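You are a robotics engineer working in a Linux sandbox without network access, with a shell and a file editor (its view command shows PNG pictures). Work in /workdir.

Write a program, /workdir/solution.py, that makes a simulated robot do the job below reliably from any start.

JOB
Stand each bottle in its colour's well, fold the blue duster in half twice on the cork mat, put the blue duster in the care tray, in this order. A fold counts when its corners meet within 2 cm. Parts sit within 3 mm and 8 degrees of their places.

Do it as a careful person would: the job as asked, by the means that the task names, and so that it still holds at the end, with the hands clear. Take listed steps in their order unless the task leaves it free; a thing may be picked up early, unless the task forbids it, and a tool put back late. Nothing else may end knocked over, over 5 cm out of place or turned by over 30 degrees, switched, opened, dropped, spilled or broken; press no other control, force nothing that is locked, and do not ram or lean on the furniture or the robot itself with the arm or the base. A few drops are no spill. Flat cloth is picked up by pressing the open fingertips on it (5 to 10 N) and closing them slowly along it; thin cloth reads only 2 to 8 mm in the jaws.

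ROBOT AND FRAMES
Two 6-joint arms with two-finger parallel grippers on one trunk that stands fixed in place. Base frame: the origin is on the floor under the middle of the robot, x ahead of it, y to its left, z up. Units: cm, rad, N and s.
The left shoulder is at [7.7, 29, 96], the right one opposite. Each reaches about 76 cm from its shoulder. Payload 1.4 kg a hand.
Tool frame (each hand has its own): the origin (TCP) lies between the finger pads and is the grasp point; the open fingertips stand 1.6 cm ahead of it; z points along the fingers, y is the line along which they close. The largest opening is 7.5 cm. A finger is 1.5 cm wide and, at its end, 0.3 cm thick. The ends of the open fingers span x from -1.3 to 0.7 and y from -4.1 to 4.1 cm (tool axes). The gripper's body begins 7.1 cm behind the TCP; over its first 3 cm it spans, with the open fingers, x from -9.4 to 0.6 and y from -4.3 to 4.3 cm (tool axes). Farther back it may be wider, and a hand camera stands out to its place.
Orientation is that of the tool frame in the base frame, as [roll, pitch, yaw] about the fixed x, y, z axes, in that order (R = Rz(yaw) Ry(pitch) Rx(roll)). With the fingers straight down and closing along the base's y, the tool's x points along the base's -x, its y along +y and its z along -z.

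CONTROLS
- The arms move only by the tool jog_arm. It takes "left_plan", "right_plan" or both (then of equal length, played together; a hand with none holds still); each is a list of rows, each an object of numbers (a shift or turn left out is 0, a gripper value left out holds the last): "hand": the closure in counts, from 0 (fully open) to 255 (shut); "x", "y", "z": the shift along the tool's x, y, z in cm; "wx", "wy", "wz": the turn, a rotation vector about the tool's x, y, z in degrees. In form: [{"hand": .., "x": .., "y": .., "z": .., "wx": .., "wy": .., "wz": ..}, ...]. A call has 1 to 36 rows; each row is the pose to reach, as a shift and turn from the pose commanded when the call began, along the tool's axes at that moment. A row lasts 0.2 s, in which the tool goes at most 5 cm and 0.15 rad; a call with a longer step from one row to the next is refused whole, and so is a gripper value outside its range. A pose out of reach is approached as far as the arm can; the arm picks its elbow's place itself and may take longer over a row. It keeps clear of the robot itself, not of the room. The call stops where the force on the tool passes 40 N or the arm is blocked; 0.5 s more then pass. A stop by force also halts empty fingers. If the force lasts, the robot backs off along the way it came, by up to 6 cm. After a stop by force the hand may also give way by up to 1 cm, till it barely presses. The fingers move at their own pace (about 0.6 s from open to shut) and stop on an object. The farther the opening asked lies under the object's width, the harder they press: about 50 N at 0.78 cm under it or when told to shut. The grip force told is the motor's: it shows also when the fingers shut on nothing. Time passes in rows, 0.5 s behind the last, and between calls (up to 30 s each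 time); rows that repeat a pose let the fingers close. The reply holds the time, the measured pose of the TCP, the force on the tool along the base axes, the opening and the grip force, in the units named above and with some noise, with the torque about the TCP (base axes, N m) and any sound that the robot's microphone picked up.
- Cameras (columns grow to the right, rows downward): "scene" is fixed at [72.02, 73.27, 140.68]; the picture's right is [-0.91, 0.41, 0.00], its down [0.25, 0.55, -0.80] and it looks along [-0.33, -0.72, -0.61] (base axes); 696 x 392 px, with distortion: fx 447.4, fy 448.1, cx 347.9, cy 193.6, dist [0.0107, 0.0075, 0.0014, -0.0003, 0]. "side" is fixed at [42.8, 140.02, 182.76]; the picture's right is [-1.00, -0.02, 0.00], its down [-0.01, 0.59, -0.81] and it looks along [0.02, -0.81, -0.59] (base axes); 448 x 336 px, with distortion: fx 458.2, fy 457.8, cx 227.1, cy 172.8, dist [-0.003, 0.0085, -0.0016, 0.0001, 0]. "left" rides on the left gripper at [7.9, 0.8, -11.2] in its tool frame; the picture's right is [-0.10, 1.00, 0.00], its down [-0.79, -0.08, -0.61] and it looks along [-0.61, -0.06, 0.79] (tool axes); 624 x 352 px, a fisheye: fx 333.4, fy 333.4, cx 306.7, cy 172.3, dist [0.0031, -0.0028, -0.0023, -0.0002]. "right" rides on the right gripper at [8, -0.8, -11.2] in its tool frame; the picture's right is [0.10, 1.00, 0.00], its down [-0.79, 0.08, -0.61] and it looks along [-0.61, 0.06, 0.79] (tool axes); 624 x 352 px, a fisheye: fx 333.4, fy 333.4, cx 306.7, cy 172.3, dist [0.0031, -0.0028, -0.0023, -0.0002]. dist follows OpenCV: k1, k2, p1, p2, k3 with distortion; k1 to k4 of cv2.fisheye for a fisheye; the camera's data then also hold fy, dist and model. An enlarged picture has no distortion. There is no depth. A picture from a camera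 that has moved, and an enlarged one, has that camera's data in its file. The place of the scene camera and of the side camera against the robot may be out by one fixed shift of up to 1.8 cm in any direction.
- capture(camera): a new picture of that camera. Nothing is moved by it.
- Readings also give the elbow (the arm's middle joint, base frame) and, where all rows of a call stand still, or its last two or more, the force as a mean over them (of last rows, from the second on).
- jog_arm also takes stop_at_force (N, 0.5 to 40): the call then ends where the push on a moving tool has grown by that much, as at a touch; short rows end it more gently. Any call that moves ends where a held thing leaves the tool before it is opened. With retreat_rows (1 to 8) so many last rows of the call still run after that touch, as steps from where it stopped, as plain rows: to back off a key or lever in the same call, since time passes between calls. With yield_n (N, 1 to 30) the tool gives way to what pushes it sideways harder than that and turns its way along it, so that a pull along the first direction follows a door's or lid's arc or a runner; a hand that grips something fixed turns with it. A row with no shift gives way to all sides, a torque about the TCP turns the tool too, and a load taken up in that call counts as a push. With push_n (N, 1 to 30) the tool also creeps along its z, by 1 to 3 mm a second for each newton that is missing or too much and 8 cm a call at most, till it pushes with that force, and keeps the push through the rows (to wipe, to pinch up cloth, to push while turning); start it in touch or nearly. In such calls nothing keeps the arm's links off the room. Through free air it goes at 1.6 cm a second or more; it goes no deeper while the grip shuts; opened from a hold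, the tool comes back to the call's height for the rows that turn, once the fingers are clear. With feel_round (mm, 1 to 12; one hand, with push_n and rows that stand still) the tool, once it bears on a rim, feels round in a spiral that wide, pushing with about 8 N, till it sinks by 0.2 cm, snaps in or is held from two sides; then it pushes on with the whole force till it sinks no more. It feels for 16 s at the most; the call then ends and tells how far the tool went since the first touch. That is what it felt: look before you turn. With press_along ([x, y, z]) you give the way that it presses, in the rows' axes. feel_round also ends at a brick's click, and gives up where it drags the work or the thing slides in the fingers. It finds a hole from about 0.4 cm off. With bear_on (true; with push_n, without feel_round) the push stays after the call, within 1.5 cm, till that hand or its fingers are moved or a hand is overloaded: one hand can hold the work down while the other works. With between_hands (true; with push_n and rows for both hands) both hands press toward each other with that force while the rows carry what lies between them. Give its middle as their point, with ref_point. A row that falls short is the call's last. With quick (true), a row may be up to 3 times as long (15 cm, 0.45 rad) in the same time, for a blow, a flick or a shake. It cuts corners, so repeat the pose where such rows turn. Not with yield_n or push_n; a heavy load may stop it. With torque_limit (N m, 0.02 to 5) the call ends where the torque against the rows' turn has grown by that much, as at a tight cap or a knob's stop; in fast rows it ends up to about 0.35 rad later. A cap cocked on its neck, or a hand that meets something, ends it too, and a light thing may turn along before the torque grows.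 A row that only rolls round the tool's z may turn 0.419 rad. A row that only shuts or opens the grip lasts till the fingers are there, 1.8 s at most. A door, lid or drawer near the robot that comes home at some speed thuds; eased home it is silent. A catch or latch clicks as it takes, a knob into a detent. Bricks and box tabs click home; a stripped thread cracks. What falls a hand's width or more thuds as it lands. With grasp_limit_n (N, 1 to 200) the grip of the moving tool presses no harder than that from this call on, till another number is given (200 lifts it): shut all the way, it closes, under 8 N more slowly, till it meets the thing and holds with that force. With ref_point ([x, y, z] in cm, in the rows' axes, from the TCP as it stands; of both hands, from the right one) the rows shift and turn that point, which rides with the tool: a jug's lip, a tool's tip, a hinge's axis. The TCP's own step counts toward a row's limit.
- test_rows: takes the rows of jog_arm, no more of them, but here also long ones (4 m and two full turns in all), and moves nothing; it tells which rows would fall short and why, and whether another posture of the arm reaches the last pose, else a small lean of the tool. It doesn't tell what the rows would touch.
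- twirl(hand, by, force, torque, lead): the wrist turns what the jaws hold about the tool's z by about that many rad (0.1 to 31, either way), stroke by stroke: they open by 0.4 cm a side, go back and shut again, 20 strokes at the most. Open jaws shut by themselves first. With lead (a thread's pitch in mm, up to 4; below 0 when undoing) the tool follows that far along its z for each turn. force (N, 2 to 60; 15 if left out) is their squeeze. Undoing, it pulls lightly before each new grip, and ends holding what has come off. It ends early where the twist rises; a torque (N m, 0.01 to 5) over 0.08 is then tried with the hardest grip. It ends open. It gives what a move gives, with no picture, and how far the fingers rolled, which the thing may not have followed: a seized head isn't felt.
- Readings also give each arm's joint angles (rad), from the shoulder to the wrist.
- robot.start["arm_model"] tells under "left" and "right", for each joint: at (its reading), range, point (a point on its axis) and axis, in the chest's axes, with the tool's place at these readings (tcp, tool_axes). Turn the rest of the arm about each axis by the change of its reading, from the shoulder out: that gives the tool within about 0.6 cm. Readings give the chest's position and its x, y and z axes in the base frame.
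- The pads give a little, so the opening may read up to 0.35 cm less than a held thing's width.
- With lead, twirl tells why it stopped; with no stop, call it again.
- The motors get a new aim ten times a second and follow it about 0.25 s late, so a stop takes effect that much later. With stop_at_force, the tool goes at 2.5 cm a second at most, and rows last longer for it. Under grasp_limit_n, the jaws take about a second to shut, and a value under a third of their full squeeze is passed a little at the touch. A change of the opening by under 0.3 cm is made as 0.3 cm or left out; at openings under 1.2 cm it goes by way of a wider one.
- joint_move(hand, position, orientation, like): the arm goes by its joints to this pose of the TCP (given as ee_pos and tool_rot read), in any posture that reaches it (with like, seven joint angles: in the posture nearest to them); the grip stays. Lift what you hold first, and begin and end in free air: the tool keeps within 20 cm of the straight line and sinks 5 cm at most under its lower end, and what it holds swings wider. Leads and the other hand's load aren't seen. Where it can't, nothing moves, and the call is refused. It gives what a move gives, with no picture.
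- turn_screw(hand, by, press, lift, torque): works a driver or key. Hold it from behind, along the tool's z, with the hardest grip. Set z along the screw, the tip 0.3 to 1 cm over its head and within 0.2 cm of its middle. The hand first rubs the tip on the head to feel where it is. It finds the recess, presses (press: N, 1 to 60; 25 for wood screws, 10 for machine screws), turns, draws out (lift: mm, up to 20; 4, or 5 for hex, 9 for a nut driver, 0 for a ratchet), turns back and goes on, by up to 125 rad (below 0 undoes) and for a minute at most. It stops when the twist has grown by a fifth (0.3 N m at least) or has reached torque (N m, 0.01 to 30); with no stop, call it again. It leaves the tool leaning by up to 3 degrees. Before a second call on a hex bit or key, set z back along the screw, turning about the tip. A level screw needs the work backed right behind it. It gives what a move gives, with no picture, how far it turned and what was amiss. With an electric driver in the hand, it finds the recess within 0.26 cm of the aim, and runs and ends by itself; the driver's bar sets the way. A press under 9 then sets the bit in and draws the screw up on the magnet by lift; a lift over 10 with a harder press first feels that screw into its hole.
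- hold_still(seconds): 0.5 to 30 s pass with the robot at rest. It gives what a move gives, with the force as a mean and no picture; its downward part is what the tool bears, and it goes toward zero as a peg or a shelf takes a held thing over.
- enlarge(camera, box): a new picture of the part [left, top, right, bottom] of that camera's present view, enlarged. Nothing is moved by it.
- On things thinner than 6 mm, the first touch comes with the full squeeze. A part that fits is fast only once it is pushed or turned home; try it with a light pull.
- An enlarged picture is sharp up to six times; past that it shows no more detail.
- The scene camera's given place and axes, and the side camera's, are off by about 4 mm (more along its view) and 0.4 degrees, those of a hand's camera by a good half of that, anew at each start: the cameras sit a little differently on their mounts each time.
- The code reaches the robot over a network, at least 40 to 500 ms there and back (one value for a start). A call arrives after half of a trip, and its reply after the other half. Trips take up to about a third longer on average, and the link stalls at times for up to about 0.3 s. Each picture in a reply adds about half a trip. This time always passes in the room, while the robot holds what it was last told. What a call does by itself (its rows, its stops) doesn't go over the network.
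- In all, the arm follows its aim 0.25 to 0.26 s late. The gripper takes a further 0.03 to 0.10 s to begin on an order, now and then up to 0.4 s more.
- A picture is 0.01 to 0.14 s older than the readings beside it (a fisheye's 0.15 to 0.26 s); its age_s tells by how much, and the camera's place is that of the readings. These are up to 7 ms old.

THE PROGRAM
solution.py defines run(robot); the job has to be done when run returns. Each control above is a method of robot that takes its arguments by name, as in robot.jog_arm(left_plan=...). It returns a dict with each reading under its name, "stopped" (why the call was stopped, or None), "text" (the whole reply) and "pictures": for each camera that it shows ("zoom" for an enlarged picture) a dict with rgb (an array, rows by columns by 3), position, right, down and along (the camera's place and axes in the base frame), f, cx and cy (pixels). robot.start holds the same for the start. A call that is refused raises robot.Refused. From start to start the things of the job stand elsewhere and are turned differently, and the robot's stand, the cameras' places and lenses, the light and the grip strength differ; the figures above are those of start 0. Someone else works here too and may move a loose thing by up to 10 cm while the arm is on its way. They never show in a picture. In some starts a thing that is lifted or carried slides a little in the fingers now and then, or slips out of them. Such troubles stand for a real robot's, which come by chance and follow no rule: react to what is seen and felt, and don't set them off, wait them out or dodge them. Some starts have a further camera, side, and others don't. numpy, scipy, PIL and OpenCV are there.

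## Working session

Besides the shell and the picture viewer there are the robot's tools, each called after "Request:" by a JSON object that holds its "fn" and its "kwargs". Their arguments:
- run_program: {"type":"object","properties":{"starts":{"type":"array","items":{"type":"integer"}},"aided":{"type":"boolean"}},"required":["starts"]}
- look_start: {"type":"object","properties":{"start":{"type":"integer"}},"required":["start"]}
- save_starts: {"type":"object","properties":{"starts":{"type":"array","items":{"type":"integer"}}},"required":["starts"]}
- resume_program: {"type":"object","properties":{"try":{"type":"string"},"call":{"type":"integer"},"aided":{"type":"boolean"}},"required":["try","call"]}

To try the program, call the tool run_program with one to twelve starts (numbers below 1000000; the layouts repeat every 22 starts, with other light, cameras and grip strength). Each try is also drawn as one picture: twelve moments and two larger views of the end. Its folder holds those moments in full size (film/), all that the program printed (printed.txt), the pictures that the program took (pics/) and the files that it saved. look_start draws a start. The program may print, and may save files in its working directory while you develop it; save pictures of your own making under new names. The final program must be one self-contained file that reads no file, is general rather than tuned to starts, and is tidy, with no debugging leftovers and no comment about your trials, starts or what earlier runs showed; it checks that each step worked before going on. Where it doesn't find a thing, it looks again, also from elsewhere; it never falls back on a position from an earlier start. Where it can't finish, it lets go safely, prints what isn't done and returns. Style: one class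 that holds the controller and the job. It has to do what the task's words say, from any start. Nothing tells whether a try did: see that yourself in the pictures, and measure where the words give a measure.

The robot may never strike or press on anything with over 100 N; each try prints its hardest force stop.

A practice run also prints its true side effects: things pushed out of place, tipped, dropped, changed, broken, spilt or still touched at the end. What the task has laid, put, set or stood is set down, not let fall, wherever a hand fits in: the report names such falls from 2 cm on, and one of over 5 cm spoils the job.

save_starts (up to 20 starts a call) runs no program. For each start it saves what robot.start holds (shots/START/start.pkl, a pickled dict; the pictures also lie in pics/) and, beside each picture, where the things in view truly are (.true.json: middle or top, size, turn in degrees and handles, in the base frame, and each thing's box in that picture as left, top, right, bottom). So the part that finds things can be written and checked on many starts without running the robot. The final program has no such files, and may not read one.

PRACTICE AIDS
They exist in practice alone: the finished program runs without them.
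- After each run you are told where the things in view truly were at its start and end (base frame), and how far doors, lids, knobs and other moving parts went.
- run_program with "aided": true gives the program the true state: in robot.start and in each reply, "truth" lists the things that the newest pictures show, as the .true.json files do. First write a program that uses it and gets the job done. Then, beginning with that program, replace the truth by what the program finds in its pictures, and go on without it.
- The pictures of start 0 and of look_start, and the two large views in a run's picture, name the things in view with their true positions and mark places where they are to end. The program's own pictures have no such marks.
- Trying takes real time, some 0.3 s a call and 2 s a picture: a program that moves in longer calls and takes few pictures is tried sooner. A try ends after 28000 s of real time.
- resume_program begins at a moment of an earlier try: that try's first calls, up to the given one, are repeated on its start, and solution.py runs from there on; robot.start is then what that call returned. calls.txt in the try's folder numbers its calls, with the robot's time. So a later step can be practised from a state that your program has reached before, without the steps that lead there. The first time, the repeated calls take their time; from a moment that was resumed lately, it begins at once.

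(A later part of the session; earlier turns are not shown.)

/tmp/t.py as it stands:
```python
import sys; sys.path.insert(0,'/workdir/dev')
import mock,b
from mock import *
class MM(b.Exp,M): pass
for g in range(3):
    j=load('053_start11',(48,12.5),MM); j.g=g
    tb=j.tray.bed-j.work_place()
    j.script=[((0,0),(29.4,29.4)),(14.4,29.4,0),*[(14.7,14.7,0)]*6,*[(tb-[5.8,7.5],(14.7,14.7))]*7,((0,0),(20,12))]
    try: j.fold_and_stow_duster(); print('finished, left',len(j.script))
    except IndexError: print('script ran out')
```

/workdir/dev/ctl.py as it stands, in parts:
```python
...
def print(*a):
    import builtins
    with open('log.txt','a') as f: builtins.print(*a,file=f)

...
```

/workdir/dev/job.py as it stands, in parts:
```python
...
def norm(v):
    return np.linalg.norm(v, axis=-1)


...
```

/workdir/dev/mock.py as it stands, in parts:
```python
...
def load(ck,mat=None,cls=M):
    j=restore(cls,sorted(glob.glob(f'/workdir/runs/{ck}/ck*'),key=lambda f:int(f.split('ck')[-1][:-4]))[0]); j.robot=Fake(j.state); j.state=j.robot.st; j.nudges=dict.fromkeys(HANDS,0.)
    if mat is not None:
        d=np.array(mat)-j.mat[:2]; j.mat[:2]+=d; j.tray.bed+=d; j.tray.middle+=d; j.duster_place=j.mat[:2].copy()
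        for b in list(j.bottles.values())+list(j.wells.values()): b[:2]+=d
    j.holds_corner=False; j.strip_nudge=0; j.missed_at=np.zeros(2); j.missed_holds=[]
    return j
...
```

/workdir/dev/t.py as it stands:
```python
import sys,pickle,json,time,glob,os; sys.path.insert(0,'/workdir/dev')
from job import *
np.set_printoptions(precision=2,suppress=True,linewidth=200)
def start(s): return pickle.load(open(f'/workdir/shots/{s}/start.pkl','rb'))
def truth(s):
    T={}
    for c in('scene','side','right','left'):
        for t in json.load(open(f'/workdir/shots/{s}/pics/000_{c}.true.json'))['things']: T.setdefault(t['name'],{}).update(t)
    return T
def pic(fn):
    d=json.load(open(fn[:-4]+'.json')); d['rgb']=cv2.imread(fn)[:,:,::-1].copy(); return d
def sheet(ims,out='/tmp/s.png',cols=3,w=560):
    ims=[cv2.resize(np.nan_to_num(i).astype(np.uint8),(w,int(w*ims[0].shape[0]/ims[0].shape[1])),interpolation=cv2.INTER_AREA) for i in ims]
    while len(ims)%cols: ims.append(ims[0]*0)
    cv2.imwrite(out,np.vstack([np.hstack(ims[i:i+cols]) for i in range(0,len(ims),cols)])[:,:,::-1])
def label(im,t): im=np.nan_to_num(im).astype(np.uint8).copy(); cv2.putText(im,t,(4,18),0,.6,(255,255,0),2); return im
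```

```bash
cd /workdir; python3 dev/tl.py '099*' | cut -c1-500; cat > dev/gs.py <<'E'
import glob,re,numpy as np,sys
np.set_printoptions(precision=1,suppress=True,linewidth=220,sign=' ')
for r in sorted(glob.glob('runs/'+sys.argv[1])):
    print(r[-3:]); w=''; tag=''
    for l in open(r+'/log.txt'):
        if l.startswith('DID halves'): print('      halves',l.split('->')[1].strip())
        if l.startswith('DID pinch'): W=l.split(' w ')[1].split()
        if l.startswith('PUSH'): print('   ',l.strip()); tag='rel'
        if l.startswith('DID draw_even'): tag='D'
        if l.startswith('DID fold_strip'): tag='F2'+'!'*('False' in l)
        if l.startswith('DID stow'): tag='ST'
        if l.startswith('EXP') and tag or l.startswith('SNAP'):
            k=np.array(eval(l[l.index('(('):l.index('))')+2]))
            d=np.linalg.norm(k[:,None]-k[None],axis=-1).max(); dxy=np.linalg.norm(k[:,None,:2]-k[None,:,:2],axis=-1).max()
            q=k.copy(); q[:,:2]-=q[:,:2].mean(0)
            fan=(q[:,1]-q[:,0])/1.414; al=(q[:,1]+q[:,0])/1.414
            t=l.split()[1] if l[0]=='S' else tag
            ex='w'+l.split(' w ')[1].strip() if l[0]=='S' else 'u'+l.split('untidy')[1].split()[0]
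            if d<10: print(f'  {t:6} {d:.1f}/{dxy:.1f} fan',fan,'al',al,'z',k[:,2],ex)
            else: print('  ',t)
            if l[0]=='E': tag=''
E
python3 dev/gs.py '099*'
```

```text
286 B@138 s s s s s s s i F1@513 h1.9 F2 5.9/0.5 D 4.8/0.8 g0 4.4/1.4 g0 5.3/0.7 g0 5.5/0.8 STOW@739
287 B@256 s s s STOP F1@465 h0.4 STOP F2 2.8/0.8 D 3.1/1.1 g1 STOP 2.6/1.0 g1 2.8/2.8 BEY 2.8/2.8 s s s i
288 B@219 s STOP s i F1@436 h1.0 F2! h1.4 R h0.9 F2 6.0/2.0 D 5.8/1.6 g0 4.5/1.4 g0 3.2/0.8 STOW@727 T3.2/1.4 g0 T2.5/1.1 g0 T2.5/1.4 g0 T2.1/1.3 T2.6/1.2
289 STOP B@214 s s s i STOP F1@494 h1.2 STOP F2 2.5/1.1 2.4/1.3 D 2.3/1.2 g1 2.5/1.0 g1 STOP 2.6/1.2 g1 2.8/2.1 STOW! 2.8/2.1 s s
290 B@185 s s s s s s s s s s s i STOP F1@735 h1.9 R
291 B@218 s s F1@379 h1.2 F2! h3.0 R h1.4 F2! h2.4 R h1.2 F2 7.0/1.1 D 5.1/0.7 g1 5.0/1.0 g1 4.5/0.4 STOW@740 T1.7/0.4 g1 T2.5/0.4 T1.5/0.5
292 STOP STOP STOP raise STOP raise raise B@302 s s s i F1@575 h1.9 F2 3.6/0.5 D 3.9/0.8 g0 STOP 3.9/0.9 g0 STOP 3.8/1.2 g0 3.5/1.3 STOW@833 T3.4/1.2 g0 T3.4/1.2 g0
293 B@144 s s s i F1@394 h1.3 F2! s h2.7 s h6.0 h5.9 s s s s s s
294 B@200 s s s F1@380 h1.7 F2 1.2/0.6 D 1.3/0.5 g0 0.9/0.3 STOW@538 T2.4/1.0 g0 T1.6/0.4 T1.8/0.6
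295 B@167 s s STOP s STOP s s s s i F1@606 h0.6 F2 4.7/0.9 D 4.4/0.8 g1 4.4/0.9 g1 4.5/1.2 g1
296 B@149 s s s F1@343 h1.7 F2! h2.0 R h2.0 R h2.2 F2! s h4.5 h4.5 s h4.2 s s s
297 B@158 s s s i F1@394 h0.8 F2 1.9/0.7 D 2.0/0.6 g1 1.6/0.3 STOW@554 T1.3/0.4 g1 T2.2/0.3 T1.8/0.5
286
      halves (13.10, 12.77) t 499.30 w 0.23 0.21
      halves (13.23, 13.23) t 499.30 w 0.23 0.21
      halves (12.10, 13.50) t 555.80 w 0.34 7.50
      halves (11.80, 11.70) t 571.30 w 0.33 7.50
  F2     5.9/5.9 fan [-1.  -0.6  1.4  0.2] al [ 1.7  1.5  0.8 -4.1] z [ 0.6  1.2  0.6  0.7] u0.54
  D      4.8/4.7 fan [-1.3 -0.9  1.3  0.9] al [ 1.4  0.9  0.5 -2.8] z [ 0.9  1.6  0.9  0.1] u0.80
    PUSH G 0 left (7.00) inset 2.40 rim -29.75
  held   3.9/3.7 fan [-0.4 -0.5  0.4  0.5] al [ 0.8  1.2  0.4 -2.4] z [ 1.6  2.1  1.4  0.7] w0.16 7.50
  rel    4.4/4.2 fan [-1.4 -0.4  1.1  0.7] al [ 0.5  1.3  0.9 -2.7] z [ 1.5  2.   1.1  0.5] u1.37
    PUSH G 0 left (7.00) inset 3.00 rim -29.50
  held   4.1/4.1 fan [-0.2 -0.4 -0.2  0.8] al [ 0.1  1.6  0.6 -2.3] z [ 2.2  1.5  2.1  0.7] w0.33 7.50
  rel    5.3/5.2 fan [-1.6  0.2  1.3  0.1] al [ 0.1  2.   1.2 -3.3] z [ 1.5  1.1  0.9  0.6] u0.65
    PUSH G 0 left (7.00) inset 3.40 rim -30.40
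  held   4.9/4.7 fan [ 0.1  0.1  0.3 -0.6] al [ 0.1  1.6  1.3 -3. ] z [ 2.2  1.9  2.3  0.7] w0.38 7.50
  prepat 5.1/4.9 fan [-0.7  0.2  0.9 -0.3] al [ 0.1  1.7  1.3 -3.1] z [ 1.8  1.9  1.5  0.6] w1.47 7.50
  pat0   5.5/5.5 fan [-1.4  0.5  1.4 -0.5] al [ 0.2  1.9  1.2 -3.4] z [ 1.3  0.8  0.3  0.4] w1.17 7.50
  rel    5.5/5.5 fan [-1.4  0.5  1.4 -0.5] al [ 0.2  1.9  1.2 -3.4] z [ 1.3  0.8  0.3  0.4] u0.82
287
      halves (12.27, 12.40) t 438.10 w 0.22 0.20
      halves (13.23, 12.90) t 452.10 w 0.22 0.20
      halves (12.00, 12.00) t 496.00 w 0.30 7.50
  F2     2.8/2.8 fan [-0.1  1.6 -0.5 -1.1] al [-0.9  0.3  0.7 -0.1] z [ 0.1  0.1  0.4  0.2] u0.85
  D      3.1/3.1 fan [-0.1  1.8 -0.4 -1.3] al [-0.6  0.   0.5  0. ] z [ 0.2  0.1  0.6  0.4] u1.13
    PUSH G 1 left (7.00) inset 2.40 rim -29.01
  held   2.2/1.8 fan [ 0.1  0.1 -0.1 -0. ] al [-0.8 -0.1  1.  -0.1] z [ 2.6  2.7  3.9  2.4] w0.36 7.50
  lifted 2.1/1.7 fan [ 0.1  0.1 -0.2 -0. ] al [-0.7 -0.1  1.  -0.2] z [ 1.9  2.   3.1  1.6] w0.36 7.50
  rel    2.6/2.6 fan [-0.1  1.3 -0.1 -1.1] al [-0.7  0.3  1.2 -0.7] z [ 0.5  0.2  1.1  0.1] u0.99
    PUSH G 1 left (7.00) inset 3.00 rim -28.82
  held   2.1/1.8 fan [-0.   0.2 -0.1 -0. ] al [-0.5  0.3  1.  -0.8] z [ 1.4  2.8  2.9  1.8] w0.40 7.50
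  lifted 2.1/1.8 fan [-0.   0.2 -0.1 -0. ] al [-0.5  0.3  1.  -0.8] z [ 2.4  3.8  3.9  2.8] w0.40 7.50
  rel    2.8/2.7 fan [ 0.3  0.9 -0.4 -0.8] al [-1.2  0.2  1.4 -0.4] z [ 0.2  1.1  1.   0.5] u2.77
288
      halves (12.83, 12.53) t 414.80 w 0.19 0.22
      halves (13.10, 13.33) t 422.60 w 0.19 0.22
      halves (13.80, 12.20) t 469.90 w 0.25 7.50
   F2!
      halves (13.30, 11.50) t 564.90 w 0.37 7.47
      halves (11.30, 11.00) t 577.60 w 0.34 7.47
  F2     6.0/6.0 fan [-3.8  1.9  1.5  0.5] al [ 0.5 -1.4  0.3  0.7] z [ 0.1  0.1  0.6  0.1] u1.99
  D      5.8/5.8 fan [-3.7  1.8  1.4  0.5] al [ 0.5 -1.1  0.1  0.5] z [ 0.1  0.1  0.7  0.1] u1.65
    PUSH G 0 left (7.00) inset 2.40 rim -31.33
  held   3.6/3.6 fan [-2.3  0.4  0.9  0.9] al [ 0.7 -1.7  0.4  0.6] z [ 0.4  0.5  0.7  0.8] w0.15 7.47
  rel    4.5/4.5 fan [-2.8  1.3  1.   0.4] al [ 0.3 -1.6  0.5  0.8] z [ 0.1  0.1  0.4  0.1] u1.40
    PUSH G 0 left (7.00) inset 3.00 rim -29.97
  held   3.1/2.6 fan [-0.2  0.2  0.  -0.1] al [ 0.6 -1.9  0.6  0.7] z [ 1.8  0.1  1.4  1.3] w0.47 7.47
  prepat 3.5/3.2 fan [-1.3  0.9  0.6 -0.3] al [ 0.4 -2.   0.8  0.8] z [ 1.5  0.1  1.   0.4] w1.46 7.47
  pat1   3.2/3.2 fan [-1.3  1.4  0.2 -0.3] al [-0.4 -1.6  1.   1. ] z [ 0.2  0.1  0.2  0.1] w4.00 7.47
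  rel    3.2/3.2 fan [-1.3  1.4  0.2 -0.3] al [-0.4 -1.6  1.   1. ] z [ 0.2  0.1  0.2  0.1] u0.84
  ST     3.2/3.2 fan [-1.7  1.4  0.2 -0. ] al [ 0.4 -0.2 -0.3  0.1] z [ 0.5  0.6  1.2  0.9] u1.38
    PUSH G 0 right (7.00) inset 3.20 rim 4.73
  held   2.5/2.5 fan [-1.1  1.1  0.   0. ] al [-0.8  0.5 -0.   0.4] z [ 0.5  0.4  0.9  0.4] w7.50 0.12
  rel    2.5/2.5 fan [-1.4  1.   0.3  0.1] al [-0.4  0.1 -0.   0.3] z [ 0.4  0.6  1.4  0.6] u1.10
    PUSH G 0 right (7.00) inset 3.20 rim 4.88
  rel    2.5/2.5 fan [-1.4  1.1  0.2  0.1] al [-0.2 -0.1  0.1  0.3] z [ 0.4  0.6  0.8  0.4] u1.44
    PUSH G 0 right (7.00) inset 3.20 rim 5.13
  held   0.9/0.9 fan [-0.4  0.5 -0.  -0. ] al [ 0.1 -0.  -0.1  0.1] z [ 0.5  0.4  0.6  0.4] w7.50 0.09
  rel    2.1/2.1 fan [-1.3  0.8  0.3  0.2] al [-0.2 -0.1  0.1  0.1] z [ 0.4  0.6  0.8  0.5] u1.33
  prepat 2.1/2.1 fan [-1.3  0.8  0.3  0.2] al [-0.2 -0.1  0.1  0.1] z [ 0.4  0.6  0.8  0.5] w7.50 7.47
  pat1   2.6/2.6 fan [-1.8  0.8  0.6  0.4] al [ 0.1 -0.2  0.   0.1] z [ 0.4  0.4  0.9  0.4] w7.50 4.00
289
      halves (11.93, 12.27) t 470.50 w 0.20 0.22
      halves (12.50, 12.30) t 481.80 w 0.22 0.22
      halves (11.90, 11.90) t 533.10 w 0.31 7.45
  F2     2.5/2.1 fan [-0.2  1.   0.3 -1.1] al [ 1.  -0.2 -0.9  0.1] z [ 0.9  0.3  2.4  1.6] u1.12
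  D      2.3/2.2 fan [ 0.   1.   0.1 -1.1] al [ 0.9 -0.2 -0.9  0.2] z [ 1.   0.6  2.2  1.4] u1.19
    PUSH G 1 left (7.00) inset 2.40 rim -31.59
  held   3.3/2.0 fan [ 0.5  0.1  0.  -0.6] al [ 1.2 -0.3 -0.8 -0. ] z [ 1.6  1.   4.2  2.4] w0.14 7.45
  rel    2.5/2.0 fan [ 0.1  0.9  0.1 -1.1] al [ 0.9  0.1 -1.  -0.1] z [ 0.7  0.1  2.2  1. ] u1.00
    PUSH G 1 left (7.00) inset 3.00 rim -31.04
  held   3.8/1.8 fan [ 0.1 -0.  -0.  -0.1] al [ 0.8 -1.  -0.7  0.8] z [ 2.8  2.9  6.3  3.4] w0.31 7.45
  lifted 5.5/1.9 fan [-0.1  0.2  0.  -0.1] al [ 0.4  0.6 -1.3  0.3] z [ 2.1  0.4  5.6  2.8] w0.31 7.45
  rel    2.6/1.9 fan [ 0.4  0.3  0.2 -0.9] al [ 0.4 -0.4 -0.8  0.8] z [ 0.4  0.3  2.7  1.2] u1.18
    PUSH G 1 left (7.00) inset 3.40 rim -30.67
  held   2.1/1.8 fan [-0.1  0.1  0.3 -0.2] al [ 1.1 -0.5 -0.7  0.1] z [ 3.7  2.7  4.8  4.5] w0.61 7.45
  lifted 2.2/1.9 fan [-0.1  0.1  0.3 -0.2] al [ 1.1 -0.4 -0.7  0. ] z [ 4.7  3.7  5.8  5.4] w0.61 7.45
  prepat 3.2/2.5 fan [-0.2 -0.5  0.7  0. ] al [ 1.   0.5 -1.4  0. ] z [ 10.7   8.8  11.1  11. ] w1.51 7.45
  pat1   5.3/3.0 fan [-0.1 -0.3  0.7 -0.3] al [ 1.3 -0.6 -1.6  0.9] z [ 1.9  1.6  6.3  2.2] w4.03 7.45
  rel    2.8/2.4 fan [-0.1 -0.5  1.  -0.4] al [ 1.1 -0.9 -1.   0.8] z [ 0.8  0.9  2.3  1.2] u2.10
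  ST     2.8/2.4 fan [-0.1 -0.5  1.  -0.4] al [ 1.1 -0.9 -1.   0.8] z [ 0.8  0.9  2.3  1.2] u2.08
290
      halves (12.73, 12.57) t 721.10 w 0.21 0.21
      halves (13.20, 13.53) t 721.10 w 0.21 0.21
291
      halves (12.97, 13.07) t 357.00 w 0.20 0.22
      halves (12.93, 13.33) t 367.10 w 0.20 0.22
      halves (12.90, 13.40) t 429.20 w 0.34 7.48
   F2!
      halves (12.90, 13.10) t 515.80 w 0.31 7.45
   F2!
      halves (12.60, 12.90) t 594.30 w 0.31 7.48
  F2     7.0/7.0 fan [ 1.8 -1.5  0.3 -0.6] al [ 1.6 -4.5  0.9  2. ] z [ 1.   0.1  0.7  1.4] u1.06
  D      5.1/5.0 fan [ 1.6  1.5 -1.6 -1.5] al [ 0.7 -2.8  1.2  0.8] z [ 1.8  0.1  0.9  1.5] u0.70
    PUSH G 1 left (7.00) inset 2.40 rim -28.45
  held   4.3/4.2 fan [ 0.6  1.1 -0.8 -0.8] al [ 0.1 -2.4  1.3  1. ] z [ 2.6  0.1  1.2  0.6] w0.25 7.48
  rel    5.0/4.7 fan [ 1.4  1.2 -1.2 -1.4] al [ 0.7 -2.9  1.1  1. ] z [ 2.   0.1  1.7  1.8] u1.01
    PUSH G 1 left (7.00) inset 3.00 rim -28.52
  held   4.9/4.8 fan [-0.   1.1 -0.4 -0.7] al [ 0.5 -3.2  1.4  1.3] z [ 2.1  0.1  1.3  1.1] w0.59 7.48
  lifted 4.8/3.7 fan [ 0.   0.9 -0.3 -0.5] al [ 0.2 -2.4  1.1  1. ] z [ 3.9  0.1  3.2  3. ] w0.56 7.48
  prepat 4.8/4.5 fan [ 0.2  0.4 -0.3 -0.4] al [ 0.5 -3.   1.1  1.4] z [ 3.   0.1  1.2  1.9] w1.46 7.48
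  pat0   4.5/4.5 fan [ 0.2  0.4 -0.1 -0.4] al [ 0.6 -3.1  1.2  1.3] z [ 1.   0.1  0.2  0.2] w1.18 7.48
  rel    4.5/4.5 fan [ 0.2  0.4 -0.1 -0.4] al [ 0.6 -3.1  1.2  1.3] z [ 1.   0.1  0.2  0.2] u0.37
  ST     1.7/1.6 fan [ 0.1  0.7  0.  -0.8] al [-0.4  0.   0.   0.3] z [ 1.8  0.8  0.8  0.6] u0.41
    PUSH G 1 right (7.00) inset 3.20 rim 4.97
  held   2.4/0.6 fan [-0.  -0.1  0.1  0.1] al [-0.4  0.1 -0.   0.3] z [ 2.7  0.4  1.   0.8] w7.48 0.28
  rel    2.5/0.8 fan [ 0.1  0.1  0.1 -0.3] al [-0.4  0.1 -0.   0.3] z [ 3.1  0.7  1.   0.9] u0.36
  prepat 2.5/0.8 fan [ 0.1  0.1  0.1 -0.3] al [-0.4  0.1 -0.   0.3] z [ 3.1  0.7  1.   0.9] w7.48 7.50
  pat0   1.5/1.0 fan [ 0.4  0.   0.  -0.5] al [-0.2 -0.  -0.1  0.4] z [ 1.7  0.6  0.8  0.6] w7.48 1.20
292
      halves (13.07, 13.10) t 555.10 w 0.20 0.20
      halves (13.03, 13.63) t 559.50 w 0.20 0.20
      halves (13.50, 11.00) t 616.50 w 0.34 7.48
      halves (12.00, 10.80) t 631.00 w 0.37 7.48
  F2     3.6/3.0 fan [ 0.8  1.1 -0.8 -1. ] al [-0.6 -0.9  1.5 -0. ] z [ 0.9  2.1  0.1  0.2] u0.48
  D      3.9/3.4 fan [ 0.5  0.8 -0.4 -0.8] al [-0.9 -1.3  1.8  0.4] z [ 0.9  2.   0.1  0.2] u0.76
    PUSH G 0 left (7.00) inset 2.40 rim -31.02
  held   3.9/3.5 fan [ 0.   1.  -0.4 -0.6] al [-0.5 -1.4  1.9 -0. ] z [ 3.1  4.   2.3  2.4] w0.27 7.48
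  rel    3.9/3.4 fan [ 0.5  1.1 -1.1 -0.5] al [-0.7 -1.1  1.6  0.2] z [ 0.7  2.   0.1  0.4] u0.95
    PUSH G 0 left (7.00) inset 3.00 rim -29.79
  held   4.3/3.5 fan [-0.1  1.2 -0.5 -0.6] al [-0.8 -1.4  1.6  0.6] z [ 3.1  4.7  2.3  5.1] w0.24 7.48
  rel    3.8/3.5 fan [ 0.6  1.3 -1.1 -0.8] al [-1.  -1.2  1.4  0.8] z [ 0.7  1.8  0.4  1.7] u1.18
    PUSH G 0 left (7.00) inset 3.40 rim -29.11
  held   2.6/2.6 fan [ 0.1  0.1  0.  -0.1] al [-0.8 -1.   1.6  0.2] z [ 1.5  1.5  1.7  3.8] w0.31 7.48
  prepat 2.9/2.9 fan [ 0.5  1.1 -0.4 -1.2] al [-0.7 -1.   1.5  0.2] z [ 1.7  1.8  1.3  2.9] w1.53 7.48
  pat1   3.5/3.4 fan [ 0.2  1.4 -1.6 -0.1] al [-0.7 -0.5  1.   0.3] z [ 0.3  1.   0.1  0.9] w3.94 7.48
  rel    3.5/3.4 fan [ 0.2  1.4 -1.6 -0.1] al [-0.7 -0.5  1.   0.3] z [ 0.3  1.   0.1  0.9] u1.30
  ST     3.4/3.4 fan [-0.6 -0.4  0.6  0.4] al [-1.4 -1.6  1.6  1.4] z [ 0.8  1.2  0.6  0.9] u1.25
    PUSH G 0 right (7.00) inset 3.20 rim 4.33
  held   3.6/3.3 fan [-0.6 -0.7  0.7  0.5] al [-1.3 -1.3  1.6  1. ] z [ 3.2  3.3  1.8  1.8] w7.45 0.24
  rel    3.4/3.2 fan [-0.6 -0.4  0.3  0.7] al [-1.2 -1.5  1.7  1.1] z [ 2.   2.   1.1  1.7] u1.20
    PUSH G 0 right (7.00) inset 3.20 rim 4.52
  held   3.5/3.2 fan [-0.6 -0.5  0.6  0.5] al [-1.3 -1.5  1.5  1.3] z [ 3.2  3.3  1.9  2.5] w7.45 0.24
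293
      halves (12.67, 13.07) t 379.60 w 0.20 0.20
      halves (13.07, 13.13) t 379.60 w 0.20 0.20
      halves (10.80, 13.50) t 433.10 w 0.39 7.45
      halves (10.40, 12.60) t 453.00 w 0.43 7.45
   F2!
294
      halves (13.00, 12.87) t 361.80 w 0.20 0.20
      halves (13.03, 13.00) t 365.40 w 0.20 0.20
      halves (12.00, 12.50) t 410.10 w 0.30 7.47
  F2     1.2/1.0 fan [-0.4 -0.3  0.6  0.1] al [ 0.1 -0.2  0.   0.1] z [ 0.8  0.9  0.1  0.1] u0.61
  D      1.3/1.1 fan [-0.4 -0.4  0.6  0.1] al [ 0.2 -0.2 -0.   0. ] z [ 0.7  0.9  0.1  0.1] u0.51
    PUSH G 0 left (7.00) inset 2.40 rim -31.67
  held   1.1/0.5 fan [ 0.1 -0.2  0.   0.1] al [ 0.4 -0.1 -0.1 -0.1] z [ 1.7  2.1  1.   1.1] w0.62 7.47
  prepat 1.6/0.5 fan [ 0.1  0.  -0.1  0. ] al [ 0.3 -0.  -0.1 -0.2] z [ 1.5  1.7  0.1  0.3] w1.52 7.47
  pat0   0.9/0.8 fan [-0.1 -0.1  0.4 -0.3] al [ 0.2 -0.2 -0.2  0.2] z [ 0.5  0.8  0.1  0.1] w1.23 7.47
  rel    0.9/0.8 fan [-0.1 -0.1  0.4 -0.3] al [ 0.2 -0.2 -0.2  0.2] z [ 0.5  0.8  0.1  0.1] u0.32
  ST     2.4/2.3 fan [-0.8 -1.   1.3  0.6] al [ 0.  -0.2 -0.1  0.3] z [ 0.9  1.1  0.4  0.4] u0.98
    PUSH G 0 right (7.00) inset 3.20 rim 4.51
  held   1.5/1.2 fan [-0.2 -0.4  0.3  0.3] al [-0.3 -0.5  0.4  0.5] z [ 2.   2.1  1.1  1.5] w7.50 0.45
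  rel    1.6/1.1 fan [-0.4 -0.6  0.4  0.5] al [-0.2 -0.2  0.2  0.2] z [ 1.5  1.6  0.4  0.6] u0.43
  prepat 1.6/1.1 fan [-0.4 -0.6  0.4  0.5] al [-0.2 -0.2  0.2  0.2] z [ 1.5  1.6  0.4  0.6] w7.50 7.50
  pat0   1.8/1.6 fan [-0.6 -0.7  0.8  0.5] al [-0.2 -0.3  0.1  0.5] z [ 1.   1.1  0.4  0.4] w7.50 1.15
295
      halves (12.87, 13.10) t 583.40 w 0.22 0.22
      halves (13.33, 13.13) t 594.00 w 0.22 0.22
      halves (12.20, 12.10) t 638.10 w 0.32 7.45
  F2     4.6/4.6 fan [-1.   1.9  0.  -1. ] al [-2.7  1.   1.4  0.4] z [ 0.1  0.4  1.4  1.2] u0.87
  D      4.4/4.4 fan [-1.2  2.   0.2 -1. ] al [-2.5  0.5  1.4  0.5] z [ 0.1  0.5  1.4  1.2] u0.77
    PUSH G 1 left (7.00) inset 2.40 rim -32.20
  held   4.2/3.5 fan [-1.   0.8  0.8 -0.6] al [-1.8  0.6  1.2  0. ] z [ 0.1  0.7  2.4  2.4] w0.18 7.45
  rel    4.4/4.3 fan [-1.1  1.5  0.4 -0.8] al [-2.5  0.9  1.3  0.3] z [ 0.1  0.4  1.7  1.9] u0.88
    PUSH G 1 left (7.00) inset 3.00 rim -31.73
  held   4.2/3.3 fan [-1.3  0.5  0.4  0.4] al [-1.9  0.6  0.9  0.4] z [ 0.1  1.3  2.7  1.7] w0.25 7.45
  rel    4.5/4.4 fan [-1.4  1.4  0.4 -0.3] al [-2.5  0.9  1.1  0.5] z [ 0.1  1.1  1.8  1.7] u1.22
    PUSH G 1 left (7.00) inset 3.40 rim -31.58
  held   5.1/3.6 fan [-1.6  0.8  0.3  0.5] al [-1.6  1.1  0.8 -0.2] z [ 0.1  3.1  4.2  2.5] w0.58 7.45
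  lifted 6.1/4.5 fan [-2.5  1.1  0.6  0.8] al [-1.6  1.1  0.7 -0.2] z [ 0.1  3.7  4.8  3.1] w0.58 7.45
  prepat 5.4/4.6 fan [-1.5  1.5  0.6 -0.5] al [-2.1  1.4  1.2 -0.5] z [ 0.1  2.2  3.8  1.9] w1.48 7.45
  pat0   4.5/4.3 fan [-1.   1.3  0.4 -0.7] al [-2.1  1.5  1.5 -1. ] z [ 0.1  0.7  2.4  1.1] w1.19 7.45
296
      halves (12.90, 12.93) t 327.40 w 0.22 0.20
      halves (13.10, 13.30) t 327.40 w 0.22 0.20
      halves (12.60, 13.30) t 381.70 w 0.28 7.46
   F2!
      halves (12.00, 13.20) t 497.20 w 0.32 7.50
      halves (10.80, 13.00) t 513.20 w 0.34 7.50
   F2!
297
      halves (12.80, 12.70) t 376.90 w 0.23 0.23
      halves (13.40, 12.97) t 380.30 w 0.23 0.23
      halves (12.20, 11.90) t 433.30 w 0.38 7.49
  F2     1.9/1.7 fan [-0.8  0.8  0.6 -0.6] al [-0.  -0.2  0.1  0.1] z [ 0.1  0.5  1.4  0.2] u0.74
  D      2.0/1.7 fan [-0.9  0.7  0.7 -0.5] al [ 0.2 -0.1 -0.2  0.1] z [ 0.1  0.3  1.3  0.2] u0.58
    PUSH G 1 left (7.00) inset 2.40 rim -31.10
  held   2.0/0.5 fan [ 0.1  0.1 -0.1 -0. ] al [-0.2 -0.2  0.2  0.3] z [ 0.4  1.3  2.4  0.8] w0.53 7.49
  lifted 2.1/0.6 fan [ 0.   0.1 -0.1  0. ] al [-0.2 -0.2  0.1  0.3] z [ 1.4  2.4  3.5  1.8] w0.53 7.49
  prepat 1.6/1.1 fan [-0.5  0.1  0.6 -0.1] al [ 0.1 -0.4  0.1  0.1] z [ 0.1  0.4  1.3  0.2] w1.56 7.49
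  pat1   1.6/1.4 fan [-0.7  0.4  0.7 -0.4] al [ 0.1 -0.4 -0.   0.3] z [ 0.1  0.2  0.8  0.2] w3.95 7.49
  rel    1.6/1.4 fan [-0.7  0.4  0.7 -0.4] al [ 0.1 -0.4 -0.   0.3] z [ 0.1  0.2  0.8  0.2] u0.29
  ST     1.3/1.0 fan [-0.4  0.4  0.3 -0.3] al [ 0.3 -0.3 -0.3  0.3] z [ 0.4  0.5  1.3  0.6] u0.39
    PUSH G 1 right (7.00) inset 3.20 rim 4.25
  held   1.5/0.7 fan [ 0.  -0.1  0.3 -0.2] al [ 0.1 -0.5  0.1  0.2] z [ 1.5  1.6  2.9  1.6] w7.49 0.61
  lifted 1.5/0.8 fan [ 0.   0.   0.2 -0.2] al [ 0.2 -0.5  0.1  0.2] z [ 2.2  2.3  3.6  2.3] w7.49 0.61
  rel    2.2/1.4 fan [-0.8 -0.1  0.5  0.3] al [ 0.4  0.  -0.1 -0.4] z [ 1.2  0.6  2.7  0.7] u0.31
  prepat 2.2/1.4 fan [-0.8 -0.1  0.5  0.3] al [ 0.4  0.  -0.1 -0.4] z [ 1.2  0.6  2.7  0.7] w7.49 7.49
  pat1   1.8/1.6 fan [-0.8 -0.1  0.7  0.2] al [ 0.5 -0.2 -0.4  0.1] z [ 0.6  0.4  1.4  0.4] w7.49 3.95
```

```bash
cd /workdir/dev; cat > f2.py <<'E'
import glob,re,pickle,sys,os
from job import *
np.set_printoptions(precision=2,suppress=True,linewidth=220,sign=' ')
rows=[]
for r in sorted(glob.glob('/workdir/runs/09[89]*')):
    L=open(r+'/log.txt').read().split('\n')
    calls=pickle.load(open(r+'/calls.pkl','rb'))
    for i,l in enumerate(L):
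        if l.startswith('DID nip'):
            j=i
            while not L[j].startswith('MAP ') and not (L[j].startswith('DID nip') and j<i): j-=1
            if not L[j].startswith('MAP '): continue
            seg=L[j:i+4]; n=int(L[j].split()[1])
            hv=[x for x in L[i:i+8] if x.startswith('DID halves')][0].split('->')[1].split(' t ')[0]
            sh=[x for x in seg if x.startswith('DID shift_seen')][0].split('->')[1].split(' t ')[0]
            pn=[int(x.split()[0][1:]) for x in seg if 'push_n' in x][0]
            cap=[int(x.split()[0][1:]) for x in L[i:i+8] if 'capture left' in x][-1 if 'hold_still' in ''.join(L[i:i+4]) else 0]
            c0,c1,c2,c3=[calls[k][2] for k in (pn-1,pn,pn+1,pn+2)]
            P=[np.array(c['left_ee_pos']) for c in (c0,c1,c2,c3)]
            R=[Rotation.from_euler('xyz',c['left_tool_rot']).as_matrix() for c in (c0,c1,c2)]
            print(r[-3:],hv,'sh',sh,'at',P[0].round(1),'d',P[1]-P[0],'roll %.1f>%.1f'%(np.degrees(R[0][2,1]),np.degrees(R[1][2,1])),'pitch %.1f>%.1f'%(np.degrees(R[0][0,2]),np.degrees(R[1][0,2])),'F',np.array(c1['left_contact_force'])-c0['left_contact_force'],'w',c1['left_gripper_width'],c2['left_gripper_width'],c3['left_gripper_width'],pn,cap)
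            rows.append((r,hv,pn,cap,n))
pickle.dump(rows,open('/tmp/f2.pkl','wb'))
E
python3 f2.py; ls /workdir/runs/099_start293/pics | head -5; cat callpics.py | head -30
```

```text
233  (11.90, 12.40) sh  [0. 0.] at [ 37.4   6.8  76.6] d [ 0.42 -0.24 -0.54] roll -0.1>-0.6 pitch 1.1>1.6 F [ 0.1  1.8  8.1] w 0.44 0.44 0.44 236 244
264  (11.90, 13.20) sh  [0.2 0.2] at [ 38.3  16.8  77.2] d [ 0.27 -0.09 -1.07] roll -1.9>-1.9 pitch 2.1>2.3 F [ 0.   0.5  7.8] w 0.62 0.62 0.3 453 462
265  (11.90, 11.90) sh  [0.2 0. ] at [ 38.2  12.   76.8] d [ 0.24  0.07 -0.7 ] roll 1.9>1.8 pitch 0.6>0.8 F [ 0.   2.   5.9] w 0.29 0.29 0.29 224 233
266  (12.80, 13.40) sh  [0. 0.] at [ 37.5  17.5  77.4] d [ 0.36 -0.1  -1.32] roll -4.3>-4.2 pitch -0.5>0.2 F [ 0.   0.7  7.6] w 0.79 0.79 0.76 317 325
267  (13.30, 12.90) sh  [0.2 0. ] at [ 39.1  12.5  76.8] d [ 0.31 -0.23 -0.7 ] roll -0.4>-0.8 pitch -1.0>-0.4 F [-0.8 -0.2  7.1] w 0.73 0.73 0.69 309 317
267  (13.50, 12.30) sh  [0. 0.] at [ 39.   12.7  76.9] d [ 0.43 -0.33 -0.83] roll -0.5>-1.4 pitch -1.1>-0.1 F [-0.4  0.2  8. ] w 0.26 0.26 0.26 359 368
269  (13.30, 12.00) sh  [ 0.2 -0.2] at [ 38.    3.   77.2] d [ 0.31 -0.46 -1.05] roll 0.8>-0.2 pitch -3.4>-2.6 F [-0.6  0.6  6.7] w 0.93 0.93 0.89 396 407
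270  (12.30, 12.50) sh  [0.2 0. ] at [ 38.    6.9  76.7] d [ 0.33 -0.03 -0.59] roll -1.9>-2.1 pitch 1.3>1.7 F [-0.8  1.3  7.1] w 0.24 0.24 0.24 189 197
271  (12.20, 12.30) sh  [0.2 0. ] at [ 37.2  14.   76.9] d [ 0.17  0.06 -0.67] roll 2.5>2.2 pitch -5.2>-4.6 F [ 0.1  1.   6.9] w 0.39 0.39 0.39 206 214
271  (13.20, 11.70) sh  [0. 0.] at [ 37.7  13.1  77. ] d [ 0.21 -0.34 -0.8 ] roll 2.8>1.6 pitch -5.3>-4.4 F [ 0.3  0.7  8.5] w 0.42 0.42 0.42 532 540
273  (12.00, 11.80) sh  [0. 0.] at [ 39.6  12.3  77. ] d [ 0.42 -0.11 -1.  ] roll -2.0>-2.1 pitch -1.2>-0.4 F [ 0.5  0.3  7.2] w 0.49 0.49 0.49 224 232
274  (12.00, 12.00) sh  [0.2 0. ] at [ 38.2  12.5  77.1] d [ 0.32 -0.16 -0.8 ] roll -0.2>-0.7 pitch 0.3>0.8 F [ 1.1 -0.8  1.3] w 0.59 0.27 0.27 189 197
275  (12.00, 12.60) sh  [ 0.2 -0.2] at [ 37.7   7.4  76.9] d [ 0.37 -0.23 -0.78] roll -0.6>-1.4 pitch -0.1>0.5 F [ 0.5 -0.4  7.9] w 0.9 0.9 0.85 265 273
281  (13.60, 12.10) sh  [0.  0.2] at [ 37.4   7.   77. ] d [ 0.39 -0.16 -1.  ] roll -0.2>-1.0 pitch 2.5>2.9 F [-2.4  0.6  6.4] w 0.26 0.26 0.26 216 224
281  (13.00, 10.60) sh  [0.  0.2] at [ 37.1   6.9  76.6] d [ 0.46 -0.38 -0.59] roll 0.6>-0.4 pitch 1.8>2.5 F [-2.3  0.6  7.7] w 0.26 0.26 0.26 257 265
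286  (12.10, 13.50) sh  [0. 0.] at [ 38.5  17.   76.6] d [ 0.63 -0.3  -0.49] roll -1.6>-2.5 pitch 1.8>2.8 F [ 0.5 -0.3  7.3] w 0.32 0.32 0.32 301 309
287  (12.00, 12.00) sh  [0. 0.] at [ 37.9  12.4  76.6] d [ 0.19  0.06 -0.34] roll 2.5>2.2 pitch 0.5>0.6 F [-0.4 -0.5 -1. ] w 0.58 0.23 0.23 242 250
288  (13.80, 12.20) sh  [0. 0.] at [ 37.2  17.2  77.1] d [ 0.53 -0.27 -1.02] roll -4.0>-4.5 pitch -0.6>0.4 F [-1.   1.3  6.8] w 0.47 0.47 0.47 278 286
288  (13.30, 11.50) sh  [0. 0.] at [ 37.4  17.   77.1] d [ 0.37 -0.3  -1.02] roll -4.0>-4.4 pitch -0.3>0.4 F [-0.9  0.9  9.1] w 0.81 0.81 0.78 325 333
289  (11.90, 11.90) sh  [0.2 0. ] at [ 37.4  12.8  77.1] d [-0.04  0.08 -0.71] roll -0.7>-0.5 pitch -1.3>-1.9 F [-0.4 -0.8 -0.1] w 1.13 0.31 0.31 289 297
291  (12.90, 13.40) sh  [ 0.  -0.2] at [ 37.4   3.4  77.4] d [ 0.21 -0.22 -1.2 ] roll 0.8>-0.0 pitch -3.3>-2.9 F [-1.2  1.9  5.7] w 0.28 0.28 0.28 265 273
291  (12.90, 13.10) sh  [ 0.  -0.2] at [ 37.6   2.8  77.3] d [ 0.39 -0.42 -1.17] roll 0.8>-0.4 pitch -3.5>-2.1 F [ 0.   0.2  7.3] w 0.28 0.28 0.28 315 323
291  (12.60, 12.90) sh  [0.2 0. ] at [ 37.9   3.1  77.4] d [ 0.16 -0.18 -1.2 ] roll 1.1>0.3 pitch -3.6>-3.0 F [-1.9  2.   7.6] w 0.25 0.25 0.25 356 365
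292  (13.50, 11.00) sh  [0.2 0. ] at [ 38.3   6.6  77. ] d [ 0.22 -0.32 -0.88] roll -2.1>-2.8 pitch 1.8>2.0 F [-1.2  1.   7. ] w 0.27 0.27 0.27 284 292
293  (10.80, 13.50) sh  [0. 0.] at [ 38.   13.6  76.7] d [ 0.47 -0.43 -0.54] roll 2.6>1.7 pitch -5.8>-4.4 F [-0.2  0.5  7.1] w 0.27 0.27 0.27 238 246
294  (12.00, 12.50) sh  [0. 0.] at [ 37.7   6.4  77.2] d [ 0.41 -0.28 -0.96] roll -3.0>-3.8 pitch 1.2>1.9 F [-0.5 -0.1  8.6] w 0.3 0.3 0.3 212 220
295  (12.20, 12.10) sh  [0. 0.] at [ 39.2  12.4  76.6] d [ 0.36 -0.19 -0.62] roll -1.8>-2.0 pitch -1.2>-0.3 F [ 0.5  1.1  7.5] w 0.25 0.25 0.25 381 389
296  (12.60, 13.30) sh  [0.  0.2] at [ 38.1  12.8  77.1] d [ 0.29  0.14 -1.09] roll -0.6>-0.9 pitch 0.7>1.3 F [-1.1  0.9  7.4] w 0.55 0.55 0.28 184 192
296  (12.00, 13.20) sh  [0.  0.2] at [ 38.2  13.5  77.1] d [ 0.33 -0.07 -1.06] roll -0.5>-0.8 pitch 0.6>1.1 F [-1.   1.4  6.9] w 0.36 0.36 0.36 243 252
297  (12.20, 11.90) sh  [0. 0.] at [ 39.3   7.6  76.6] d [ 0.17 -0.08 -0.46] roll -1.0>-1.1 pitch -0.0>0.1 F [-1.3  2.7  6.2] w 0.27 0.27 0.27 248 256
000_left.json
000_left.png
000_right.json
000_right.png
000_scene.json
from t import *
import re
def call_pics(run):
    d=glob.glob(f'/workdir/runs/{run}')[0]
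    calls=pickle.load(open(d+'/calls.pkl','rb'))
    fs=[f for f in sorted(glob.glob(d+'/pics/*.png'),key=lambda f:int(os.path.basename(f).split('_')[0])) if not os.path.basename(f).startswith('000')]
    ns=[i for i,c in enumerate(calls) if c[0] in('capture','enlarge')]
    log=open(d+'/log.txt').read(); first=int(re.search(r'#(\d+)',log).group(1))-1
    return {n+first:f for n,f in zip(ns,fs[len(fs)-len(ns):])},log
def before(run,tag):
    m,log=call_pics(run); out=[]; last=None
    for l in log.split('\n'):
        k=re.match(r'\s+#(\d+) (capture|enlarge)',l)
        if k: last=int(k.group(1))
        elif l.startswith(tag) and last in m: out.append((last,m[last],l))
    return out
def fit(im,w,h):
    s=min(w/im.shape[1],h/im.shape[0]); im=cv2.resize(im,None,fx=s,fy=s,interpolation=cv2.INTER_AREA); o=np.zeros((h,w,3),np.uint8); o[:im.shape[0],:im.shape[1]]=im; return o
if __name__=='__main__':
    cols=int(sys.argv[3]); w=1600//cols; h=int(w*float(sys.argv[4]) if len(sys.argv)>4 else w)
    sheet([label(fit(np.clip(pic(f)['rgb']*1.3,0,255).astype(np.uint8),w,h),f"s{r.split('start')[1]} {n}") for r in sys.argv[1].split(',') for n,f,l in before(r,sys.argv[2])],cols=cols,w=w)
```

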